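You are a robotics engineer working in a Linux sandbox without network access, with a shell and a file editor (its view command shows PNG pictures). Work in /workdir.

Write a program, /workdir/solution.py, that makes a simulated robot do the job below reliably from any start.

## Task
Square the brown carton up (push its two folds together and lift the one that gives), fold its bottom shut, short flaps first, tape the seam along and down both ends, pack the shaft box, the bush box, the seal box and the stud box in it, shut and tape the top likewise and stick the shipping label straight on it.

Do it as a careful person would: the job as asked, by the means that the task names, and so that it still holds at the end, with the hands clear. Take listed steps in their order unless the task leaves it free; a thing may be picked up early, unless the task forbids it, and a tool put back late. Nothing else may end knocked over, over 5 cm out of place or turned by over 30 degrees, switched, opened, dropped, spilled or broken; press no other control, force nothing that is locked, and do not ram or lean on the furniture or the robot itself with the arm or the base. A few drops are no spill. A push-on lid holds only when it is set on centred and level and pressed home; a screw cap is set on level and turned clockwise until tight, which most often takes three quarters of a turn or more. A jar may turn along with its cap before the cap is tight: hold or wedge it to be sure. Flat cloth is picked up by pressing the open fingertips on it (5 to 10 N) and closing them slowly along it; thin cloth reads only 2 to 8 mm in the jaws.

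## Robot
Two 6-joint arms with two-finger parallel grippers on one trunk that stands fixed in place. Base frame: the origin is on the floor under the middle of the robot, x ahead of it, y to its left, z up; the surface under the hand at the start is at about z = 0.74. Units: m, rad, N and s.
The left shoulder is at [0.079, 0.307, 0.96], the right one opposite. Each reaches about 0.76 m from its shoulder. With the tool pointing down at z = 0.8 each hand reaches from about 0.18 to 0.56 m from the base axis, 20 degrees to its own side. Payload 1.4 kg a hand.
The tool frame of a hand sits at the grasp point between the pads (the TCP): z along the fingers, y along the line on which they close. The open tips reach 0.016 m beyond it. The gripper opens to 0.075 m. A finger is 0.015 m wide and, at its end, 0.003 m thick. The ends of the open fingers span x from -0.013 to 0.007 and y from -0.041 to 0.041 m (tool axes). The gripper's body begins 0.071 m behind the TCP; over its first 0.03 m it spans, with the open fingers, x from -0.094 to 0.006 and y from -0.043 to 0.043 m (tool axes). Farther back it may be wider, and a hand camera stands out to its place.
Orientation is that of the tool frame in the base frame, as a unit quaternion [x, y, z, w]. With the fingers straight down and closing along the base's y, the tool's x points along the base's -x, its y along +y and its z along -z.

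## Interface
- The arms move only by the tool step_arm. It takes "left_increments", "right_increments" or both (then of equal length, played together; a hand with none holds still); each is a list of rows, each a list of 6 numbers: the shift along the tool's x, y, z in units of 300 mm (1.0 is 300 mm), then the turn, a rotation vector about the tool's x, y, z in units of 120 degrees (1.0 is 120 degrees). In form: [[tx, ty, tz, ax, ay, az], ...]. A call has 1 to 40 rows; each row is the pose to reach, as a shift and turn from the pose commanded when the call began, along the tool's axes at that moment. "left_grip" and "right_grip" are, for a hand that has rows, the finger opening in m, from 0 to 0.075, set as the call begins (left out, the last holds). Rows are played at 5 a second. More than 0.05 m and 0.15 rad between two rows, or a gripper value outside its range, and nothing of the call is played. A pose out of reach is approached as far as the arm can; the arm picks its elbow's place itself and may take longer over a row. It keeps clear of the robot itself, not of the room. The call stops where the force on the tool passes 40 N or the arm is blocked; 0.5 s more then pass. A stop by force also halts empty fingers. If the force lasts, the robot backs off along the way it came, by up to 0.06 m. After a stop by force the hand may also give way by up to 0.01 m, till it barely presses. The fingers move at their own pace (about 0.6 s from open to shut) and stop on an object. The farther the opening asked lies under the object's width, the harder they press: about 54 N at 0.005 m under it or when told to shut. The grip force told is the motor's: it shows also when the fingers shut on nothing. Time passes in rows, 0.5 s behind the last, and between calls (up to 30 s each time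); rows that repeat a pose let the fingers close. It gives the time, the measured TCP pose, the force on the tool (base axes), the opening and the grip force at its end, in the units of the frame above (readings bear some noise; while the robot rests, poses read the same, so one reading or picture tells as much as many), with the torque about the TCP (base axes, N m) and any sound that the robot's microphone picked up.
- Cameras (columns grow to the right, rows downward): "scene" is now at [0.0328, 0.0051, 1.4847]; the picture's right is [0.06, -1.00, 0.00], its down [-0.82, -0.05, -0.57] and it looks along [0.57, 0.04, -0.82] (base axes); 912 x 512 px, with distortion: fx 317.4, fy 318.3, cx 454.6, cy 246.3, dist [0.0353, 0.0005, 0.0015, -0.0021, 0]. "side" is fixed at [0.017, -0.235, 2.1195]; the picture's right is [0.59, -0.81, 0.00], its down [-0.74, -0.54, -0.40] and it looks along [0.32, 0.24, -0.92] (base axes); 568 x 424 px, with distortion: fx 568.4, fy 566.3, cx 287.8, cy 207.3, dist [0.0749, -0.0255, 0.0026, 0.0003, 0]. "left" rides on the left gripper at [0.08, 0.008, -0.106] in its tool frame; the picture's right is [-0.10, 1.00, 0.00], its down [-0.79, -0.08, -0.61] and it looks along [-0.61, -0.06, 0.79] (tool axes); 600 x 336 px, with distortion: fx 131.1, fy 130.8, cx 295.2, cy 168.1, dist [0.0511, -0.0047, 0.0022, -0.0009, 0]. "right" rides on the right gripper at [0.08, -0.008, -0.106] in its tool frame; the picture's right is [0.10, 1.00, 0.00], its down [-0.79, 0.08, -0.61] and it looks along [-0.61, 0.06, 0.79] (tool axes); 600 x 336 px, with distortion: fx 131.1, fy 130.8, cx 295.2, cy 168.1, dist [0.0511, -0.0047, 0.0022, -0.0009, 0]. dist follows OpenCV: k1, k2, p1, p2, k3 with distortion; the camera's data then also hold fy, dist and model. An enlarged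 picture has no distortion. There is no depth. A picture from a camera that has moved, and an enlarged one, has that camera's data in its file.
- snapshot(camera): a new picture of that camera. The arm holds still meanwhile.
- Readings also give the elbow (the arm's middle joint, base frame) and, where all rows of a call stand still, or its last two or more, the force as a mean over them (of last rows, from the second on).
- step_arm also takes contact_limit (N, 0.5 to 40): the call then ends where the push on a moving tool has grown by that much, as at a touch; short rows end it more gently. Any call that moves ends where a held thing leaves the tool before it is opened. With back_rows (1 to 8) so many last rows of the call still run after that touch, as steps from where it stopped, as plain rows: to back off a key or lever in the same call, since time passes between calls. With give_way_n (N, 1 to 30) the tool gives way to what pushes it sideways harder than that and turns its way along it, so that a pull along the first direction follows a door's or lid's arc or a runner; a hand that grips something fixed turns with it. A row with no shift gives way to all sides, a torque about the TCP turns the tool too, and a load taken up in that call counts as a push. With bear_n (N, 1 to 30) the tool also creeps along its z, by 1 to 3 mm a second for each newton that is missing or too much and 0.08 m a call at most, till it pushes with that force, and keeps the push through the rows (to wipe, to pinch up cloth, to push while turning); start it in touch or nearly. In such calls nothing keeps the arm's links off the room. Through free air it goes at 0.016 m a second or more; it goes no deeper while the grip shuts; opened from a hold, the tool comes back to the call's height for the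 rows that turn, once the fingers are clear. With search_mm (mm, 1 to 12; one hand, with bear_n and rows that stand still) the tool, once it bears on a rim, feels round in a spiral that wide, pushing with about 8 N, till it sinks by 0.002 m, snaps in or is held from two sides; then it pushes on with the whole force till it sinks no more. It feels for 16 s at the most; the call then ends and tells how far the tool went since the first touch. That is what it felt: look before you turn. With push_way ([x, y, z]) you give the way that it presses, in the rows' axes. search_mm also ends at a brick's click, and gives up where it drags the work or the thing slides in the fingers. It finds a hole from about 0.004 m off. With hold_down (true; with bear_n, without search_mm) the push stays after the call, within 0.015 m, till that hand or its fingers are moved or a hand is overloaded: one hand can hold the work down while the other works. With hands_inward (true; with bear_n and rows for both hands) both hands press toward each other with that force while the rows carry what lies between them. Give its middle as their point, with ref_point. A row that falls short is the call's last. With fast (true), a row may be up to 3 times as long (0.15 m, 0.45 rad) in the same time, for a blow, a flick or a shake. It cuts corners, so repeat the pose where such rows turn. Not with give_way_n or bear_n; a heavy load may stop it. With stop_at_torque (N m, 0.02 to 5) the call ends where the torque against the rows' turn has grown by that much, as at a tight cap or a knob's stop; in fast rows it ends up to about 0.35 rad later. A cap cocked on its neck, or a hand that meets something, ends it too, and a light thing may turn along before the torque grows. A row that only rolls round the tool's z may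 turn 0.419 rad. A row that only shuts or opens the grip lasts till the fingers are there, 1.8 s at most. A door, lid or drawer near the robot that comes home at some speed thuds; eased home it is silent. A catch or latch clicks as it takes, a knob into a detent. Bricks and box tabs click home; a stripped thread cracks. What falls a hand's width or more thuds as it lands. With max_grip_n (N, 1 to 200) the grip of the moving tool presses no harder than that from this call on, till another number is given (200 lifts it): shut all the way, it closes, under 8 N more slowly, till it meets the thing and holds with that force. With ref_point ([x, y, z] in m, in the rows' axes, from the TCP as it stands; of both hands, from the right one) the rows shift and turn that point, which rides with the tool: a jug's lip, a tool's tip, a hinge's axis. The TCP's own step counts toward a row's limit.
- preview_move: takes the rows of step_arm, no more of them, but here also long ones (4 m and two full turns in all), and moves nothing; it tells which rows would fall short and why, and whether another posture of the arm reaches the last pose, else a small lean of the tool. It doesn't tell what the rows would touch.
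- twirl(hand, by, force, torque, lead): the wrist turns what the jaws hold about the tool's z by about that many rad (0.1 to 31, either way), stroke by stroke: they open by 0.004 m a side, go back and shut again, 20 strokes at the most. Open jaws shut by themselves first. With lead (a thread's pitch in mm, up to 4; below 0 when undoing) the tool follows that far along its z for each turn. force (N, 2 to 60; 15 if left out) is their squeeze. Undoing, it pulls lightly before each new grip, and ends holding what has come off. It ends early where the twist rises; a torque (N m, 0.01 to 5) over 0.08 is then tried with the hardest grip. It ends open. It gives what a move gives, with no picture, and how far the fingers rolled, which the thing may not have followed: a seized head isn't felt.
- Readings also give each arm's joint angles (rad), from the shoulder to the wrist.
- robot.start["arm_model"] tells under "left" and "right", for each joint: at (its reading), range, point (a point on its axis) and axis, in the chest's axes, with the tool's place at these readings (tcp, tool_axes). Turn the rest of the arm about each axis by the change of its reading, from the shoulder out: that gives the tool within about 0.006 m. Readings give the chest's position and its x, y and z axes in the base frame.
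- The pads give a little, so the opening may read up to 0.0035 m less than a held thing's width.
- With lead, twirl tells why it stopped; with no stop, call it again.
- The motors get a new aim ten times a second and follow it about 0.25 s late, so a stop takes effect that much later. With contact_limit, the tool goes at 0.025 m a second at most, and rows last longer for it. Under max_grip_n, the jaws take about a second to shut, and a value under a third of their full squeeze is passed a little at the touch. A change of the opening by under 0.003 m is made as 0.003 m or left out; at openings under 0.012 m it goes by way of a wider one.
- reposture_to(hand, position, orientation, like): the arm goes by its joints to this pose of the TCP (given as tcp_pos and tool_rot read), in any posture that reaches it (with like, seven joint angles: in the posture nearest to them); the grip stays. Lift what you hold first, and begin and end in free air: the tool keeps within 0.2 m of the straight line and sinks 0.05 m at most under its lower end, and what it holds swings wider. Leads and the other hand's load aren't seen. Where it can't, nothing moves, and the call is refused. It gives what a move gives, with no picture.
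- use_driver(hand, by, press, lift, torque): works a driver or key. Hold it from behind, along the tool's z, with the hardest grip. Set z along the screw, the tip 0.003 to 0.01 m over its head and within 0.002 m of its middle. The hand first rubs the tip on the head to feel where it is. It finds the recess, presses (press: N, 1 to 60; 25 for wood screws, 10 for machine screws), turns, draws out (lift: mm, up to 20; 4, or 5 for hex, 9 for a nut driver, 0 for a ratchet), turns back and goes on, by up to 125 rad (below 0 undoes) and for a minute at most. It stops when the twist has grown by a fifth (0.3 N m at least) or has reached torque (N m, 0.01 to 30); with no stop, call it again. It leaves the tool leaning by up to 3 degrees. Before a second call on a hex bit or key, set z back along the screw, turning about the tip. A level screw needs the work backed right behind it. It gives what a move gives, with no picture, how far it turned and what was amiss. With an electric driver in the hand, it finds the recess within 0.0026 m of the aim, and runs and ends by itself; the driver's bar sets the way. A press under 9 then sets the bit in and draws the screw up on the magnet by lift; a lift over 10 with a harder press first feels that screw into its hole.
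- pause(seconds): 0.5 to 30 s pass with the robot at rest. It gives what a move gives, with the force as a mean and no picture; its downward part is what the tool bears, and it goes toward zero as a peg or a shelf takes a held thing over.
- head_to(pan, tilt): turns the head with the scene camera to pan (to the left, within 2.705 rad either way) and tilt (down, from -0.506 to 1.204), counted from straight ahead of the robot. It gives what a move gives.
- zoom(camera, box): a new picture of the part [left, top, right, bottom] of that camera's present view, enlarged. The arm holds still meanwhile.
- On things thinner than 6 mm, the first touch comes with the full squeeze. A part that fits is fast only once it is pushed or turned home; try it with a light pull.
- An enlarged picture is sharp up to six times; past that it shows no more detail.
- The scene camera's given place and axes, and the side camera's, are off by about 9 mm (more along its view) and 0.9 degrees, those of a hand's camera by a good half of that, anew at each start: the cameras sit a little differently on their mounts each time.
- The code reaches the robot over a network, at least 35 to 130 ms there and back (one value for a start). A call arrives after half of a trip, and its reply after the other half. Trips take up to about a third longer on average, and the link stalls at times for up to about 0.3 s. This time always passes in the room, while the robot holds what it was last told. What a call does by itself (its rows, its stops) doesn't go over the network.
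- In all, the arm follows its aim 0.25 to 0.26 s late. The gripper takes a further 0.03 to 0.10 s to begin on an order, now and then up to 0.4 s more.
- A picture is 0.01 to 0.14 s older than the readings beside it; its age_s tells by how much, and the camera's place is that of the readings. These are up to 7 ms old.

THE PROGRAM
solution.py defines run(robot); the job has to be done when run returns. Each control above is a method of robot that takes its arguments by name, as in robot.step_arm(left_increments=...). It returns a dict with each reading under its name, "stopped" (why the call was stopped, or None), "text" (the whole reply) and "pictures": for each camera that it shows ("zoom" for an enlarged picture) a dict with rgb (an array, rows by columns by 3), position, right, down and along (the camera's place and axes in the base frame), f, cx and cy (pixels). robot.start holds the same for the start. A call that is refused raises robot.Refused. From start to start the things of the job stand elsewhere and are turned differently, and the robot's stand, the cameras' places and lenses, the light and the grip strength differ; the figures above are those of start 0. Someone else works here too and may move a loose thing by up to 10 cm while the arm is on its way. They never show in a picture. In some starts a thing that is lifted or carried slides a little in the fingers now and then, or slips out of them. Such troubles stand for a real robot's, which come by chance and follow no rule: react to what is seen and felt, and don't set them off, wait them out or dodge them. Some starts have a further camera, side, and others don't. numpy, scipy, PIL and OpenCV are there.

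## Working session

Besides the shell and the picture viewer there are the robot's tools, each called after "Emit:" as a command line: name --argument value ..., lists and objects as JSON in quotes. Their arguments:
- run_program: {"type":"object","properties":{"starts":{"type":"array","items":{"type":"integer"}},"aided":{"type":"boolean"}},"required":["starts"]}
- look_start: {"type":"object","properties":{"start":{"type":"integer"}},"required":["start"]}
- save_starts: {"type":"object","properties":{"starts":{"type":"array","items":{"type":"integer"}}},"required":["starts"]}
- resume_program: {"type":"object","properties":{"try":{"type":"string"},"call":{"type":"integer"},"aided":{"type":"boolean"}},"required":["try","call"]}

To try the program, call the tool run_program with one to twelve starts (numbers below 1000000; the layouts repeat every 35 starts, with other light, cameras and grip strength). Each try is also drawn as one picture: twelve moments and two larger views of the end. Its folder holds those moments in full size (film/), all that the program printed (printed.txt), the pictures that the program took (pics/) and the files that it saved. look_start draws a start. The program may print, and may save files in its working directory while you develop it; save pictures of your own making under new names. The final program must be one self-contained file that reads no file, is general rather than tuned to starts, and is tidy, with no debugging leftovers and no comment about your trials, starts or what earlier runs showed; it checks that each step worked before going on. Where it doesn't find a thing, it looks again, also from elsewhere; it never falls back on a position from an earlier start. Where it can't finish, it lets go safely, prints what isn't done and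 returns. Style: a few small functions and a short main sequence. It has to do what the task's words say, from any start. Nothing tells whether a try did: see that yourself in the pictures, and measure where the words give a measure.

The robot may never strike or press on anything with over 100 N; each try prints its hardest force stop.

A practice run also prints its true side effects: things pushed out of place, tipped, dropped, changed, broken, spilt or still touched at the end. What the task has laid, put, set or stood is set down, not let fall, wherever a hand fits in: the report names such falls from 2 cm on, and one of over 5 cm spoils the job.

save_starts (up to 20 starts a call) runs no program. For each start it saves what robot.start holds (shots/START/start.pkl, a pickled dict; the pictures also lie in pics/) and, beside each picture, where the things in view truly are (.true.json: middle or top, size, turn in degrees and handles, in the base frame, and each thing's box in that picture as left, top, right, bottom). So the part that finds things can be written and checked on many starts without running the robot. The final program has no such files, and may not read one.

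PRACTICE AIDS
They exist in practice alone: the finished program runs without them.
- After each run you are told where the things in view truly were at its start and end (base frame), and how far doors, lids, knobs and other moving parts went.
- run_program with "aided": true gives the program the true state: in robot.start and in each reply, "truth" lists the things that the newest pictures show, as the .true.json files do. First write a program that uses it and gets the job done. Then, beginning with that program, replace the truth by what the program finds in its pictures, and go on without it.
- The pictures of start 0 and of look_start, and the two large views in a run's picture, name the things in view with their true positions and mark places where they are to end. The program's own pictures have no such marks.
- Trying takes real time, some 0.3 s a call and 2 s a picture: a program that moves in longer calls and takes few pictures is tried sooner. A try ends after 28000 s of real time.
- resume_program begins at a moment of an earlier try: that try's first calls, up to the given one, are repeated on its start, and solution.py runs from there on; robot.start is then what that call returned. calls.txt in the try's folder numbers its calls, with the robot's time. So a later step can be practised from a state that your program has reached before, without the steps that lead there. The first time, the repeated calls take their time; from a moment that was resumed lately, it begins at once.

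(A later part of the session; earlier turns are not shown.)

```bash
cd /workdir; cat src/d_see.py
```

```text
# ---------------------------------------------------------------- seeing

# Colours by brightness (against the wood), red over green and green over blue (against grey), all as logarithms.
COLOURS = {
    'grey': lambda bright, red, yellow: np.hypot(red - 0.03, yellow - 0.03) < 0.19,
    'white': lambda bright, red, yellow: (np.hypot(red - 0.03, yellow - 0.03) < 0.19) & (bright > 0.15),
    'black': lambda bright, red, yellow: (bright < -0.75) & (yellow < 0.45) & (red < 0.35),
    'brown': lambda bright, red, yellow: (abs(red - 0.26) < 0.15) & (abs(yellow - 0.43) < 0.22),
    'orange': lambda bright, red, yellow: (red > 0.32) & (yellow > 1.5 * red + 0.03),
    'red': lambda bright, red, yellow: (red > yellow + 0.25) | (red > 0.6) & (red > 0.9 * yellow),
    'reddish': lambda bright, red, yellow: (red > yellow + 0.05) & (red > 0.15),
    'blue': lambda bright, red, yellow: yellow < -0.2,
    'green': lambda bright, red, yellow: (red < -0.15) & (yellow > 0.24),
    'yellow': lambda bright, red, yellow: (red < 0.32) & (yellow > 0.75)}
PLATE = np.array([0.156, 0.409, 0.89])   # the front left corner of the plate that carries the arms


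class View:
    """A picture with its camera; grey is how a grey thing looks in it."""

    def __init__(self, picture, error=np.eye(4), grey=(0, 0, 0)):
        self.eye = pose(picture['position'], np.column_stack([picture[k] for k in ('right', 'down', 'along')])) @ error
        self.focus = np.array([picture['f'], picture.get('fy', picture['f'])])
        self.middle = np.array([picture['cx'], picture['cy']])
        self.lens = np.array(picture.get('dist', np.zeros(5)), float)
        light = np.log(cv2.GaussianBlur(np.float32(picture['rgb']), (0, 0), 1.1) + 2)
        self.tones = np.dstack([light.mean(2), -np.diff(light)]) - np.float32(grey)
        self.size = np.array(light.shape[1::-1])
        brown = self.shows('brown')
        self.tones[..., 0] -= np.percentile(self.tones[brown, 0], 65) if brown.sum() > 500 else np.median(self.tones[..., 0])
        self.hidden = np.zeros_like(brown)

    def shows(self, colour):
        return COLOURS[colour](*np.moveaxis(self.tones, -1, 0))

    def pinkness(self):
        """Above zero on card, below it on wood."""
        return 1.5 * self.tones[..., 1] - self.tones[..., 2] + 0.08

    def pixels(self, points):
        d = (np.asarray(points, float) - self.eye[:3, 3]) @ self.eye[:3, :3]
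        x, y = (np.clip(d[..., k] / np.maximum(d[..., 2], 0.02), -3, 3) for k in (0, 1))
        k1, k2, p1, p2, k3 = self.lens
        r = x * x + y * y
        s = 1 + r * (k1 + r * (k2 + r * k3))
        bent = np.stack([x * s + 2 * p1 * x * y + p2 * (r + 2 * x * x), y * s + p1 * (r + 2 * y * y) + 2 * p2 * x * y], -1)
        return self.middle + self.focus * bent

    def sample(self, image, pixels):
        uv = np.float32(pixels).reshape(-1, pixels.shape[-2], 2)
        values = cv2.remap(np.float32(image), uv, None, cv2.INTER_LINEAR, borderMode=cv2.BORDER_REPLICATE)
        return values.reshape(pixels.shape[:-1] + image.shape[2:])

    def contains(self, pixels):
        return ((pixels > 0) & (pixels < self.size - 1)).all(-1)

    def plan(self, mask, z, step=0.004):
        """A mask of the picture laid on a level plane, and where each of its cells lies."""
        points = np.stack(np.meshgrid(np.arange(0.1, 1.05, step), np.arange(-0.85, 0.85, step), z, indexing='ij'), -1)[:, :, 0]
        pixels = self.pixels(points)
        return (self.sample(mask, pixels) > 0.5) & self.contains(pixels), points

    def cover(self, faces, shrink=1):
        """The pixels that these four-sided faces fill, in a picture that many times smaller."""
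        mask = np.zeros(-(-self.size[::-1] // shrink), np.uint8)
        for corners in np.int32(np.round(16 * self.pixels(faces) / shrink)):
            cv2.fillConvexPoly(mask, corners, 1, shift=4)
        return mask.view(bool)

    def shade(self, balls):
        """The pixels that these balls fill."""
        mask = np.zeros(self.size[::-1], np.uint8)
        depths = (balls[:, :3] - self.eye[:3, 3]) @ self.eye[:3, 2]
        for centre, radius in zip(self.pixels(balls[:, :3]), self.focus[0] * (balls[:, 3] + 0.018) / np.maximum(depths, 0.05)):
            cv2.circle(mask, tuple(map(int, centre)), int(radius), 1, -1)
        return mask.view(bool)


def look(rig, point=None, radius=None):
    """A new head picture, enlarged round the point if one is given."""
    if point is None:
        rig.wide = rig.call('snapshot', camera='scene')['pictures']['scene']
        return head_view(rig, rig.wide)
    wide = View(rig.wide, rig.mount)
    half = min(wide.size[1] / 2, wide.focus[1] * radius / np.linalg.norm(point - wide.eye[:3, 3])) * wide.size / wide.size[1]
    middle = np.clip(wide.pixels(point), half, wide.size - half)
    box = [int(round(v)) for v in (*(middle - half), *(middle + half))]
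    return head_view(rig, rig.call('zoom', camera='scene', box=box)['pictures']['zoom'])


def head_view(rig, picture):
    """A picture of the head camera, with what the robot and its loads hide in it."""
    view = View(picture, rig.mount, rig.grey)
    view.hidden = view.cover(face(PLATE * [1, -1, 1] + 0.004 * X, -0.15 * X, 2 * PLATE[1] * Y)[None])
    for hand in HANDS:
        balls = arm_balls(hand, joints(hand, rig.at(hand)), rig.riding(hand))[0]
        dull = view.shows('grey') | view.shows('black')
        view.hidden |= dull & (view.shade(np.vstack([balls[:10], np.r_[shoulder(hand), 0.07]])) | view.shade(balls[10:]) & ~view.shows('white'))
        if len(rig.load[hand]):
            view.hidden |= view.shade(balls[-len(rig.load[hand]):]) & ~view.shows('brown')
    view.hidden = ndimage.binary_dilation(view.hidden, iterations=2)
    return view


def hand_view(rig, hand):
    """A new picture of a hand's camera, whose colour cast is told by the wood and the card in it."""
    picture = rig.call('snapshot', camera=hand)['pictures'][hand]
    view = View(picture)
    view = View(picture, grey=(np.median(view.tones[view.shows('brown')], 0) - [0, 0.27, 0.48]) * [0, 1, 1] if view.shows('brown').any() else 0 * Z)
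    view.hidden = (view.shows('grey') | view.shows('black')) & ~view.shows('white')
    return view


def patches(mask, least=1):
    """The connected parts of a mask, the largest first."""
    labels, _ = ndimage.label(mask)
    sizes = np.bincount(labels.ravel())
    return [labels == i for i in np.argsort(-sizes) if i and sizes[i] >= least]


# ---------------------------------------------------------------- fitting shapes to pictures

def face(corner, a, b):
    return np.add(corner, [0 * a, a, a + b, b])


def cuboid(low, high):
    a, b, c = np.diag(np.subtract(high, low))
    return np.array([face(low + c, a, b), face(low, a, c), face(low, b, c), face(low + b, a, c), face(low + a, b, c)])


def disc(centre, radius):
    rim = np.array([centre + radius * turn(Z, a) @ X for a in range(0, 361, 30)])
    return np.array([[centre, *rim[k:k + 3]] for k in range(0, 12, 2)])


def placed(shape, values):
    """The faces of a shape; the values are its x, y and yaw, and then those that bend it."""
    return put(flat(*values[:3]), shape(*values[3:]))


def climb(score, values, steps, rounds=4):
    """The values with the highest score near these, and that score."""
    values = np.array(values, float)
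    top = score(values)
    moves = [sign * move for move in np.diag(steps) if move.any() for sign in (1, -1)]
    for scale in 0.5 ** np.arange(rounds):
        for _ in range(10):
            before = top
            for move in moves:
                trial = score(values + scale * move)
                if trial > top:
                    top, values = trial, values + scale * move
            if top == before:
                break
    return top, values


def fit_outline(view, signs, shape, starts, steps):
    """Lays a shape over the pixels that speak for it (signs above 0) and off those that speak against it."""
    small = cv2.blur(signs, (2, 2))[::2, ::2]

    def score(values):
        return small[view.cover(placed(shape, values), 2)].sum()

    starts = sorted(starts, key=score, reverse=True)[:6]
    rough = max((climb(score, values, steps, 3) for values in starts), key=lambda pair: pair[0])[1]
    return climb(score, rough, np.divide(steps, 4), 3)[1]


def agreement(view, signs, faces):
    """How well the picture bears out these faces (1 at best), and the share of them that it shows."""
    inside = view.cover(faces)
    rim = ndimage.binary_dilation(inside, iterations=12) & ~ndimage.binary_dilation(inside, iterations=3)
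    known = abs(signs[inside]).sum() + 1
    spilt = np.maximum(signs[rim], 0).sum() / (abs(signs[rim]).sum() + 1)
    shown = view.contains(view.pixels(faces)).mean() * (1 - view.hidden[inside].sum() / (inside.sum() + 1))
    return signs[inside].sum() / known - spilt, shown


def edge_pieces(faces, count=6):
    """The sides of the faces, each cut into pieces, as pairs of points."""
    shares = (np.arange(count)[:, None] + [0.1, 0.9]) / count
    return (faces[:, :, None, None] + shares[..., None] * (np.roll(faces, -1, 1) - faces)[:, :, None, None]).reshape(-1, 2, 3)


def in_sight(view, pieces, faces):
    """Which pieces of edge neither the faces nor the arms hide."""
    eye, points = view.eye[:3, 3], pieces.reshape(-1, 3)
    frames = np.stack([faces[:, 1] - faces[:, 0], faces[:, 3] - faces[:, 0]], -1)
    inverses = np.linalg.inv(np.concatenate([frames, unit_rows(np.cross(frames[..., 0], frames[..., 1]))[..., None]], -1))
    start = np.einsum('fij,fj->fi', inverses, eye - faces[:, 0])[:, None]
    way = np.einsum('fij,nj->fni', inverses, points - eye)
    share = -start[..., 2] / (way[..., 2] + 1e-12)
    met = (start + share[..., None] * way)[..., :2]
    behind = ((share < 0.997) & (abs(met - 0.5) < 0.5).all(-1)).any(0).reshape(-1, 2).any(1)
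    pixels = view.pixels(pieces)
    covered = view.sample(cv2.dilate(np.uint8(view.hidden), np.ones((13, 13))), pixels).any(1)
    return ~behind & ~covered & view.contains(pixels).all(1)


def unit_rows(vectors):
    return vectors / (np.linalg.norm(vectors, axis=-1, keepdims=True) + 1e-12)


def contrasts(view, pixels, reach):
    """For pieces of edge: their normals, and how sharp an edge lies at each whole pixel within reach beside them."""
    normals = unit_rows((pixels[:, 1] - pixels[:, 0]) @ [[0, 1], [-1, 0]])
    along = np.linspace(pixels[:, 0], pixels[:, 1], 12, axis=1)
    across = np.arange(-reach - 1, reach + 2)[:, None, None] * normals[:, None, None]
    profiles = view.sample(view.tones, along[:, None] + across).mean(2) * [1, 2, 2]
    return normals, np.linalg.norm(profiles[:, 2:] - profiles[:, :-2], axis=-1)


def edge_marks(view, faces, weights=1):
    """The weighted lengths of the pieces of edge that should show of these faces, and how sharp each of them is."""
    pieces = edge_pieces(faces)
    weights = in_sight(view, pieces, faces) * weights
    pixels = view.pixels(pieces[weights > 0])
    sharp = contrasts(view, pixels, 2)[1].max(1) if len(pixels) else np.zeros(0)
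    return weights[weights > 0] * np.linalg.norm(pixels[:, 1] - pixels[:, 0], axis=1), sharp


def sharpness(view, faces, weights=1):
    lengths, sharp = edge_marks(view, faces, weights)
    return lengths @ (sharp / (sharp + 0.2) - 0.3)


def fit_edges(view, shape, values, spread, reach=22):
    """Moves a shape, by about this spread, so that most of its edges come to lie on sharp ones in the picture."""
    faces = placed(shape, values)
    seen = in_sight(view, edge_pieces(faces), faces)
    if seen.sum() < 6:
        return values
    pixels = view.pixels(edge_pieces(faces)[seen])
    normals, sharp = contrasts(view, pixels, reach)
    marks = sharp / (sharp + 0.12) * np.linalg.norm(pixels[:, 1] - pixels[:, 0], axis=1)[:, None] / 40
    slopes = np.array([((view.pixels(edge_pieces(placed(shape, values + move))[seen]) - pixels).mean(1) * normals).sum(1) for move in np.diag(spread)])
    chance, kept = np.random.default_rng(0), np.zeros((1, len(values)))
    for width in np.geomspace(1.2, 0.04, 12):
        guesses = chance.choice(kept, 600) + chance.normal(0, width, (600, len(values))) * (chance.random((600, len(values))) < 0.6)
        offsets = np.clip(np.int32(guesses @ slopes + reach + 0.5), 0, 2 * reach)
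        scores = ndimage.gaussian_filter1d(marks, 0.8 + 1.5 * width, axis=1)[np.arange(len(marks)), offsets].sum(1)
        kept = guesses[np.argsort(0.25 * (guesses ** 2).sum(1) - scores)[:20]]
    return values + kept.mean(0) * spread


Sighting = namedtuple('Sighting', 'quality place bends')


class Looks:
    """What a thing looks like: its shape, which may bend in these ways, and the signs that a picture gives of it.

    A good fit is believed at once, a fair one only if more looks give no better."""

    def __init__(self, shape, signs, radius, bends=((),), steps=(), refine=None, good=0.72, fair=0.52, period=180):
        self.shape, self.signs, self.radius, self.bends, self.refine = shape, signs, radius, bends, refine
        self.steps, self.good, self.fair, self.period = np.r_[0.07 * radius, 0.07 * radius, 8, steps], good, fair, period
        self.middle = shape(*bends[0]).mean((0, 1))

    def match(self, view, place, share=0.75, yaws=(0,)):
        """The best fit near this place; it counts for nothing unless the picture shows that share of the thing."""
        view.eye[2, 3] += TABLE - place[2, 3]
        signs = np.float32(self.signs(view))
        turned = [place @ pose(self.middle, turn(Z, yaw)) @ pose(-self.middle) for yaw in yaws]
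        values = fit_outline(view, signs, self.shape, [np.r_[T[:2, 3], yaw_of(T), bend] for T in turned for bend in self.bends], self.steps)
        if self.refine:
            values = self.refine(view, signs, self.shape, values)
        quality, shown = agreement(view, signs, placed(self.shape, values))
        if self.refine:
            lengths, sharp = edge_marks(view, placed(self.shape, values))
            quality = 0.3 * quality + 0.7 * lengths @ (sharp > 0.07) / (lengths.sum() + 1)
        log('   match', values, round(quality, 2), round(shown, 2), keep_match(self, view, values, quality, shown))
        return Sighting(quality * (shown > share), flat(*values[:3], place[2, 3]), values[3:])

    def check(self, rig, place, *options):
        return self.match(look(rig, put(place, self.middle), self.radius), place, *options)

    def likely_places(self, view, z):
        """The places at this height that look most like the thing, the best first."""
        mask, points = view.plan(self.signs(view) > 0.5, z + self.middle[2])
        faces = self.shape(*self.bends[0]) - self.middle
        half, scores = int(np.linalg.norm(faces[..., :2], axis=-1).max() / 0.004) + 5, 0
        for yaw in range(0, self.period, 15):
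            inside = np.zeros((2 * half + 1,) * 2, np.uint8)
            for corners in put(flat(0, 0, yaw), faces)[..., 1::-1]:
                cv2.fillConvexPoly(inside, np.int32(np.round(half + corners / 0.004)), 1)
< truncated lines 290-371 >
...TH * turn(X, -shear) @ -Y + 0.004 * Z
        return np.array([face(corner, depth, length), face(corner + side, depth, length), face(corner, depth, side), face(corner + length, depth, side)])

    return faces


def skewed(degrees):
    return np.eye(3) + np.radians(degrees) * np.outer(X, Y)


def upright_shape(end):
    """The standing carton: its four flaps, then its four walls."""
    def faces(skew, *angles):
        flaps, walls = [], []
        for way, angle in zip((Y, -Y, X, -X), angles):
            along, inward = np.cross(Z, way), np.sin(np.radians(angle)) * -way + np.cos(np.radians(angle)) * Z
            half, foot = along * [WIDTH, LENGTH, 0], way * [WIDTH, LENGTH, 0]
            hinge = foot + (CREASE[end] - 0.0035 * abs(way[1])) * Z + 0.002 * np.cross(along, inward)
            flaps.append(face(hinge - half + 0.002 * along, 2 * half - 0.004 * along, FLAP * inward))
            walls.append(face(foot + 0.0015 * (way - along) - half, 2 * half + 0.003 * along, CREASE[end] * Z))
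        return np.array(flaps + walls) @ skewed(skew)

    return faces


def shut_shape(end):
    return lambda skew: cuboid(np.array([-WIDTH - 0.0015, -LENGTH - 0.0015, 0]), [WIDTH + 0.0015, LENGTH + 0.0015, CREASE[end] + 0.002]) @ skewed(skew)


def refine_walls(view, signs, shape, values, bends=(3,)):
    """Fits the edges from several beginnings, since shadows and the leaflet can lead the outline astray."""
    spread, given = np.r_[0.007, 0.007, 2.5, bends], values[3:]
    for _ in range(2):
        starts = [np.r_[values[:3] + move, given] for move in np.vstack([np.zeros(3), np.diag([0.016, 0.016, 7]), -np.diag([0.016, 0.016, 7])])]
        values = max((fit_edges(view, shape, start, spread) for start in starts), key=lambda fit: sharpness(view, placed(shape, fit)))
    return values


def refine_tube(view, signs, shape, values):
    """Tries other shears that leave the upper wall in place, since the outline tells little of the shear."""
    def sheared(shear):
        shift = 2 * WIDTH * (np.cos(np.radians(shear)) - np.cos(np.radians(values[3]))) * turn(Z, values[2]) @ Y
        return fit_edges(view, shape, np.r_[values[:3] + shift, shear], spread)

    spread = np.array([0.006, 0.006, 2, 3.5])
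    fits = map(sheared, {max(2, round(values[3]) + more) for more in range(-21, 29, 7)})
    return fit_edges(view, shape, max(fits, key=lambda fit: sharpness(view, placed(shape, fit)) - 100 * (fit[3] < -2)), spread)


def refine_upright(view, signs, shape, values):
    """Finds each flap's angle by where its edges show, the free one above all, and fits all edges."""
    def score(k, angle):
        faces = placed(shape, np.r_[values[:4 + k], angle, values[5 + k:]])
        weights = np.kron(np.eye(8)[k], np.repeat([0, 0.3, 1, 0.3], 6))
        return sharpness(view, faces, weights) + 0.12 * small[view.cover(faces, 2)].sum() - 0.05 * abs(angle - values[4 + k])

    small = cv2.blur(signs, (2, 2))[::2, ::2]
    values = refine_walls(view, signs, shape, values, (3, 0.1, 0.1, 4, 4))
    for _ in range(2):
        for k in (3, 2, 0, 1):
            values[4 + k] = max(np.arange(-12, 93 if k > 1 else 120, 3), key=lambda angle: score(k, angle))
        values = fit_edges(view, shape, values, np.array([0.005, 0.005, 2, 3, 4, 4, 4, 4]))
    return values


BOX_COLOURS = dict(zip(BOXES, ('blue', 'green', 'yellow', 'red')))
LOOKS = {name: Looks(lambda name=name: cuboid(*np.array(SHAPES[name][0])), signs_of(colour, ('brown', 'orange', *BOX_COLOURS.values()), hulls), 0.13, fair=0.62)
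         for name, colour in BOX_COLOURS.items()}
LOOKS.update({
    'gun': Looks(gun_shape, signs_of('red', ('brown', 'orange', 'grey')), 0.18, period=360),
    'label': Looks(label_shape, signs_of('white', ('brown', 'orange', 'black', 'grey')), 0.125),
    'tube': Looks(tube_shape(DEPTH + FLAP), card_signs, 0.27, [(2,), (25,), (55,), (90,)], [6], refine_tube, 0.66),
    'tipped': Looks(tube_shape(DEPTH + 0.004), card_signs, 0.25, [(90,)], [0], refine_walls)})
for end in CREASE:
    LOOKS[end + ' open'] = Looks(upright_shape(end), card_signs, 0.25, [(skew, 0, 0, 0, 0) for skew in ((0, -14, 14) if end == 'bottom' else (0,))],
                                 [0] * 5, partial(refine_walls, bends=(3,) * 5), 0.62)
    LOOKS[end + ' folded'] = LOOKS[end + ' ajar'] = Looks(
        upright_shape(end), card_signs, 0.25, [(0, 60, 60, 0, 0), (0, 95, 95, 0, 0), (0, 90, 90, 0, 27), (0, 90, 90, 53, 53)], [0] * 5, refine_upright, 0.62)
    LOOKS[end + ' shut'] = Looks(shut_shape(end), card_signs, 0.25, [(0,)], [0], refine_walls)


def plate_edges(view):
    """Pieces of the plate's edge that the retired arms leave in sight, and how sharp an edge, and the first one outward, is beside them."""
    front, side, z = PLATE
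    corners = np.array([[-0.07, -side, z], [front, -side, z], [front, side, z], [-0.07, side, z]])
    pieces = edge_pieces(corners[None], 24)[:72]
    pieces = pieces[view.contains(view.pixels(pieces) + [0, 6]).all(1) & (abs(pieces[:, :, 0] - 0.06) > 0.066).all(1)]
    normals, sharp = contrasts(view, view.pixels(pieces), 32)
    sharp = np.minimum(sharp, 0.25)
    return pieces.mean(1), normals, sharp, sharp - np.pad(np.maximum.accumulate(sharp, 1), ((0, 0), (4, 0)))[:, :-4]


def calibrate(rig, views):
    """Finds how the head camera sits on its mount, from the edges of the robot's own plate."""
    def mount(u):
        return pose(u[:3] * [0.006, 0.006, 0.011], Rotation.from_rotvec(0.009 * u[3:]).as_matrix())

    def offsets(u):
        return np.concatenate([((view.pixels(put(view.eye @ np.linalg.inv(mount(u)) @ np.linalg.inv(view.eye), points)) - view.pixels(points)) * normals).sum(1)
                               for view, (points, normals, _, _) in zip(views, edges)])

    edges = [plate_edges(view) for view in views]
    sharp, first = (np.vstack([edge[k] for edge in edges]) for k in (2, 3))
    slopes, places, u = np.array([offsets(step) for step in np.eye(6)]), np.arange(-32, 33), np.zeros(6)
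    for blur in (3, 2, 1.3, 1):
        guesses = u + np.random.default_rng(0).normal(0, 0.15 * blur ** 2, (8000, 6))
        marks = ndimage.gaussian_filter1d(np.clip(first, 0, 0.08), blur, axis=1)
        u = guesses[(marks[np.arange(len(marks)), np.clip(np.int32(np.round(guesses @ slopes)) + 32, 0, 64)].sum(1) - 0.01 * (guesses ** 2).sum(1)).argmax()]
    for reach in (3, 2):
        window = sharp * (abs(places - offsets(u)[:, None]) <= reach)
        peak = window ** 2 * (window > 0.6 * window.max(1, keepdims=True))
        found, weights = peak @ places / (peak.sum(1) + 1e-9), np.clip(window.max(1) / 0.05 - 0.3, 0, 1)
        u = least_squares(lambda v: np.r_[2 * np.arctan(1.5 * weights * (offsets(v) - found)), v], u).x
    log('mount', u, np.sort(abs(offsets(u) - found))[::8], keep_plate(edges, found, weights))
    rig.mount = mount(u)


def balance(rig):
    """Finds the head camera's colour cast from the grey plate and the flat carton, which is the pinkest of what is brown."""
    view = View(rig.wide)
    rig.grey = np.median(view.tones[view.cover(face([0.05, -0.15, PLATE[2]], 0.07 * X, 0.3 * Y)[None])], 0) * [0, 1, 1]
    view = View(rig.wide, grey=rig.grey)
    rig.grey[2] -= np.percentile(cv2.blur(view.pinkness(), (5, 5))[cv2.erode(np.uint8(view.shows('brown')), np.ones((7, 7))) > 0], 92) - 0.028


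def find_table(rig, view):
    """The table's edges and the leaflet that stands on it."""
    wood, points = view.plan(view.shows('brown'), TABLE)
    top = points[patches(ndimage.binary_opening(wood, iterations=2))[0]]
    edge = np.percentile(top[:, 0], 0.3) + 0.012
    right, left = np.percentile(top[top[:, 0] < edge + 0.4, 1], [0.2, 99.8])
    rig.table = block(pose(), [edge, right, -2], [edge + 0.7, left, 0])
    rig.blocks['table'] = [block(pose(), [edge - 0.02, right, 0.6], [1.2, left, TABLE])]
    pale = view.plan(view.shows('white') & ~view.hidden, TABLE)[0] & (points[..., 0] > edge + 0.35)
    pale = ndimage.binary_fill_holes(ndimage.binary_closing(pale, iterations=3))
    for sheet in patches(ndimage.binary_opening(pale, np.ones((3, 40))), 1000)[:1]:
        foot = np.percentile(points[sheet, 0], 1)
        low, high = np.percentile(points[sheet & (points[..., 0] < foot + 0.06), 1], [1, 99])
        rig.blocks['leaflet'] = [block(pose([foot - 0.005, 0, TABLE], turn(Y, 12)), [0, low - 0.01, 0], [0.12, high + 0.01, 0.29])]
        log('leaflet', round(foot, 3), round(low, 3), round(high, 3))
    log('table', round(edge, 3), round(right, 3), round(left, 3))


def find(rig, name):
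    """Where the gun or a box lies."""
    return note(rig, name, LOOKS[name].search(rig, name, rig.places.get(name))[0])


def has_moved(rig, hand, name):
    """Whether the camera of the hand that is about to take a thing misses it at a place where it had not missed it before."""
    place, before = rig.places[name], rig.missed.get(name)
    found = LOOKS[name].match(hand_view(rig, hand), place, 0.1)
    if found.quality > 0.4 and gap(found.place, place)[0] < 0.028 or before is not None and gap(before, place)[0] < 0.012:
        return False
    rig.missed[name] = place
    return True


def find_label(rig):
    """Where the label lies on its feeder; its free end is the one toward the robot."""
    F = rig.places['label'] = LOOKS['label'].search(rig, 'label', rig.places.get('label'), TABLE + 0.075)[0]
    note(rig, 'feeder', moved(F, 0.026 * F[:3, 0] - 0.075 * Z))
    return F


def label_waits(rig):
    """Whether the label is still on its feeder."""
    try:
        return gap(LOOKS['label'].search(rig, 'label', rig.places['label'], TABLE + 0.075)[0], rig.places['label'])[0] < 0.13
    except Trouble:
        return False


def find_tube(rig):
    """Where the carton lies on its long wall, and how far it is opened."""
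    C, (shear,) = LOOKS['tube'].search(rig, 'carton', rig.places.get('carton'))
    return note_tube(rig, C, shear)


def find_carton(rig, shape=None):
    """Where the squared carton is, which must be in this shape or else in its last; its skew and how its flaps stand are kept too."""
    C, bends = LOOKS[shape or rig.shape].search(rig, 'carton', rig.places['carton'])
    rig.skew, rig.flaps = bends[0], dict(zip(('left', 'right', 'far', 'near'), bends[1:]))
    return note(rig, 'carton', C, shape or rig.shape)


def find_held_carton(rig, shape):
    """Where the carton is while a hand holds it; if too little of it shows, where it was last seen."""
    found = LOOKS[shape].check(rig, rig.places['carton'], 0.3)
    return note(rig, 'carton', found.place if found.quality > 0.65 else rig.places['carton'], shape)


def find_roller(rig, guess, least):
    """Two ways across the line of sight to the middle of the gun's roller, and a point on that line; None if its black end is hidden."""
    R, view = (rig.at('right') @ np.linalg.inv(TAPING_GRASP))[:3, :3], look(rig, guess, 0.11)
    end = view.cover(put(pose(guess, R), np.vstack([disc(up * Z, 0.012) for up in (0.0245, 0.027)])))
    ring = ndimage.binary_dilation(end, iterations=9) & ~ndimage.binary_dilation(end, iterations=3)
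    box = ndimage.find_objects(np.uint8(ring))[0]

    def share(mask, where):
        return cv2.matchTemplate(np.float32(mask), np.float32(where[box] / where.sum()), cv2.TM_CCORR)

    black = view.shows('black')
    scores = (share(black, end) - share(black, ring)) * (share(view.shows('brown') | view.shows('orange'), ring) > 0.3)
    shifts = np.stack(np.meshgrid(np.arange(scores.shape[1]) - box[1].start, np.arange(scores.shape[0]) - box[0].start), -1)
    shifts = shifts / view.focus * ((guess - view.eye[:3, 3]) @ view.eye[:3, 2])
    scores = cv2.GaussianBlur(scores, (0, 0), 1.5) * (np.linalg.norm(shifts, axis=-1) < 0.038)
    point = guess + view.eye[:3, :2] @ shifts[np.unravel_index(scores.argmax(), scores.shape)]
    log('   roller', scores.max().round(2), ((point - guess) * 1000).round())
    return (axes(point - view.eye[:3, 3], Z).T[:2], point) if scores.max() > least else None


def taped_share(view, C, start, stop):
    """The share of a line on the carton along which tape is seen."""
    pixels = view.pixels(put(C, np.linspace(start, stop, 40)[None]))
    return (view.sample(view.shows('orange'), pixels) > 0.5).sum() / ((view.sample(view.hidden, pixels) < 0.5).sum() + 0.1)


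def is_taped(rig, end):
    """Whether tape is seen all along the seam and well down the end that faces the camera."""
    C, top = find_carton(rig, end + ' shut'), CREASE[end] + 0.003
    view = look(rig, put(C, top * Z), 0.17)
    shares = taped_share(view, C, [0, -0.112, top], [0, 0.112, top]), taped_share(view, C, [0, LENGTH + 0.002, top - 0.012], [0, LENGTH + 0.002, top - 0.037])
    log('taped shares', shares)
    return shares[0] > 0.9 and shares[1] > 0.7


def stands_up(rig):
    """Whether the untaped carton looks more as if it stood than as if it lay."""
    C = rig.places['carton']
    view = look(rig, put(C, 0.09 * Z), 0.27)
    return LOOKS['bottom open'].match(view, C, 0.3).quality > LOOKS['tube'].match(view, C, 0.3).quality


def how_it_lies(rig):
    """Which way up the carton is once its bottom is taped; where the tape is seen tells."""
    seams = [('tipped', [-DEPTH - 0.005, 0, WIDTH]), ('bottom shut', [0, 0, CREASE['bottom'] + 0.003])]
    for _ in range(2):
        view = look(rig, put(rig.places['carton'], 0.09 * Z), 0.27)
        for shape, seam in seams[:1 if rig.shape == 'top open' else 2]:
            if taped_share(view, LOOKS[shape].match(view, rig.places['carton'], 0.3).place, seam - 0.1 * Y, seam + 0.1 * Y) > 0.75:
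                return shape
        if not rig.retire():
            break
    return 'top open'


def is_packed(rig, C, name):
    """Whether the left hand's camera, or else the head's, sees the box inside the carton."""
    def sees(view):
        inner = view.cover(put(C, face([-0.075, -0.11, BOXES[name][2]], 0.15 * X, 0.22 * Y))[None])
        inner &= view.cover(put(C, face([-WIDTH, -LENGTH, CREASE['top'] + FLAP], 2 * WIDTH * X, 2 * LENGTH * Y))[None])
        return (inner & view.shows(colour)).sum() > least

    colour, least = ('reddish', 60) if name == 'stud box' else (BOX_COLOURS[name], 25)
    return sees(hand_view(rig, 'left')) or sees(look(rig, put(C, 0.05 * Z), 0.2))


def find_laid_label(rig, P):
    """Where the label lies on the carton, about at the place P; None if it is not seen there."""
    found = LOOKS['label'].check(rig, P, 0.4)
    return found.place if found.quality > 0.4 else None


def survey(rig):
    """Takes the arms aside and finds everything."""
    rig.blocks['table'] = [block(pose(), [0.15, -1, 0.6], [1.2, 1, TABLE + 0.08])]
    rig.retire()
    turn_head(rig, 0, 1.2)
    steep = rig.wide
    turn_head(rig, 0)
    balance(rig)
    calibrate(rig, [head_view(rig, steep), head_view(rig, rig.wide)])
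    find_table(rig, head_view(rig, rig.wide))
    find_tube(rig)
    find_label(rig)
    for name in ('gun', *BOXES):
        find(rig, name)
    rig.places['gun home'] = rig.places['gun']
```

```bash
cd /workdir; sed -n 288,373p src/d_see.py
```

```text
            for corners in put(flat(0, 0, yaw), faces)[..., 1::-1]:
                cv2.fillConvexPoly(inside, np.int32(np.round(half + corners / 0.004)), 1)
            kernel = 2.0 * inside - cv2.dilate(inside, np.ones((7, 7)))
            scores = np.maximum(scores, cv2.filter2D(np.float32(mask), -1, kernel, borderType=cv2.BORDER_CONSTANT))
        least = max(6, 0.1 * scores.max())
        while scores.max() > least:
            point = points[np.unravel_index(scores.argmax(), scores.shape)]
            scores[np.linalg.norm(points - point, axis=-1) < 0.6 * self.radius] = 0
            yield point

    def sightings(self, rig, name, guess, z):
        """Looks where the thing should be, then again with the arms aside, then all over the table, then with the head turned."""
        if guess is not None:
            yield self.check(rig, guess)
            for hand in sorted(HANDS, key=lambda hand: gap(rig.at(hand), guess)[0]):
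                if rig.retire(hand):
                    yield self.check(rig, guess)
        others = [b for other in ('gun', 'leaflet') if other != name for b in rig.blocks.get(other, ())]
        about = pose(R=np.eye(3) if guess is None else guess[:3, :3]) @ pose(-self.middle)
        for pan in (0, 0.3, -0.3):
            view = turn_head(rig, pan)
            for height in sorted({z, z if guess is None else guess[2, 3]}, reverse=True):
                points = [p for p in self.likely_places(view, height) if clearance(np.r_[p, 0][None, None], others)[0] > 0.01]
                for point in points[:3]:
                    yield self.check(rig, moved(about, point), 0.5, range(10 - self.period // 2, self.period // 2, 20))

    def search(self, rig, name, guess=None, z=TABLE):
        """The thing's place and how it is bent; the more looks it takes, the less good the best of them need be."""
        found = Sighting(0, None, ())
        for count, sighting in enumerate(self.sightings(rig, name, guess, z)):
            found = max(found, sighting, key=lambda fit: fit.quality)
            if found.quality > max(self.fair, self.good - 0.05 * count):
                break
        if rig.head[0]:
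            turn_head(rig, 0)
        if found.quality < self.fair:
            raise Trouble(f'the {name} is not to be seen as it should be')
        return found.place, found.bends


def turn_head(rig, pan, tilt=1.05):
    if rig.head != (pan, tilt):
        rig.head = pan, tilt
        rig.call('head_to', pan=pan, tilt=tilt)
    return look(rig)


# ---------------------------------------------------------------- finding the things

def hulls(mask):
    """The mask with each of its parts filled up to be convex."""
    filled = np.uint8(mask)
    for part in cv2.findContours(filled, cv2.RETR_EXTERNAL, cv2.CHAIN_APPROX_SIMPLE)[0]:
        cv2.fillConvexPoly(filled, cv2.convexHull(part), 1)
    return filled.view(bool)


def signs_of(colour, against, fill=ndimage.binary_fill_holes):
    """Pixels of the colour, and what they enclose, speak for a thing."""
    def signs(view):
        own = fill(ndimage.binary_closing(view.shows(colour), iterations=2))
        return np.where(own, 1.0, -1.0 * np.any([view.shows(other) for other in against], 0)) * ~view.hidden

    return signs


def card_signs(view):
    return np.where(view.shows('brown'), np.clip(view.pinkness() / 0.025, -1, 1), -1.0 * view.shows('grey')) * ~view.hidden * (view.tones[..., 0] > -1.6)


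def gun_shape():
    """Its red hub and handle."""
    return np.vstack([disc(np.array([0.037, 0.009, 0.053]), 0.038), cuboid(np.array([-0.15, -0.028, 0.016]), [-0.021, -0.007, 0.041])])


def label_shape():
    return face([-0.057, -0.038, 0], 0.114 * X, 0.076 * Y)[None]


def tube_shape(near):
    """The carton on its long wall; its near end reaches so far."""
    def faces(shear):
        corner, depth, length = np.array([-near, -LENGTH, 0.003]), (near + DEPTH + FLAP) * X, 2 * LENGTH * Y
        side = 2 * WIDTH * turn(X, -shear) @ -Y + 0.004 * Z
        return np.array([face(corner, depth, length), face(corner + side, depth, length), face(corner, depth, side), face(corner + length, depth, side)])
```

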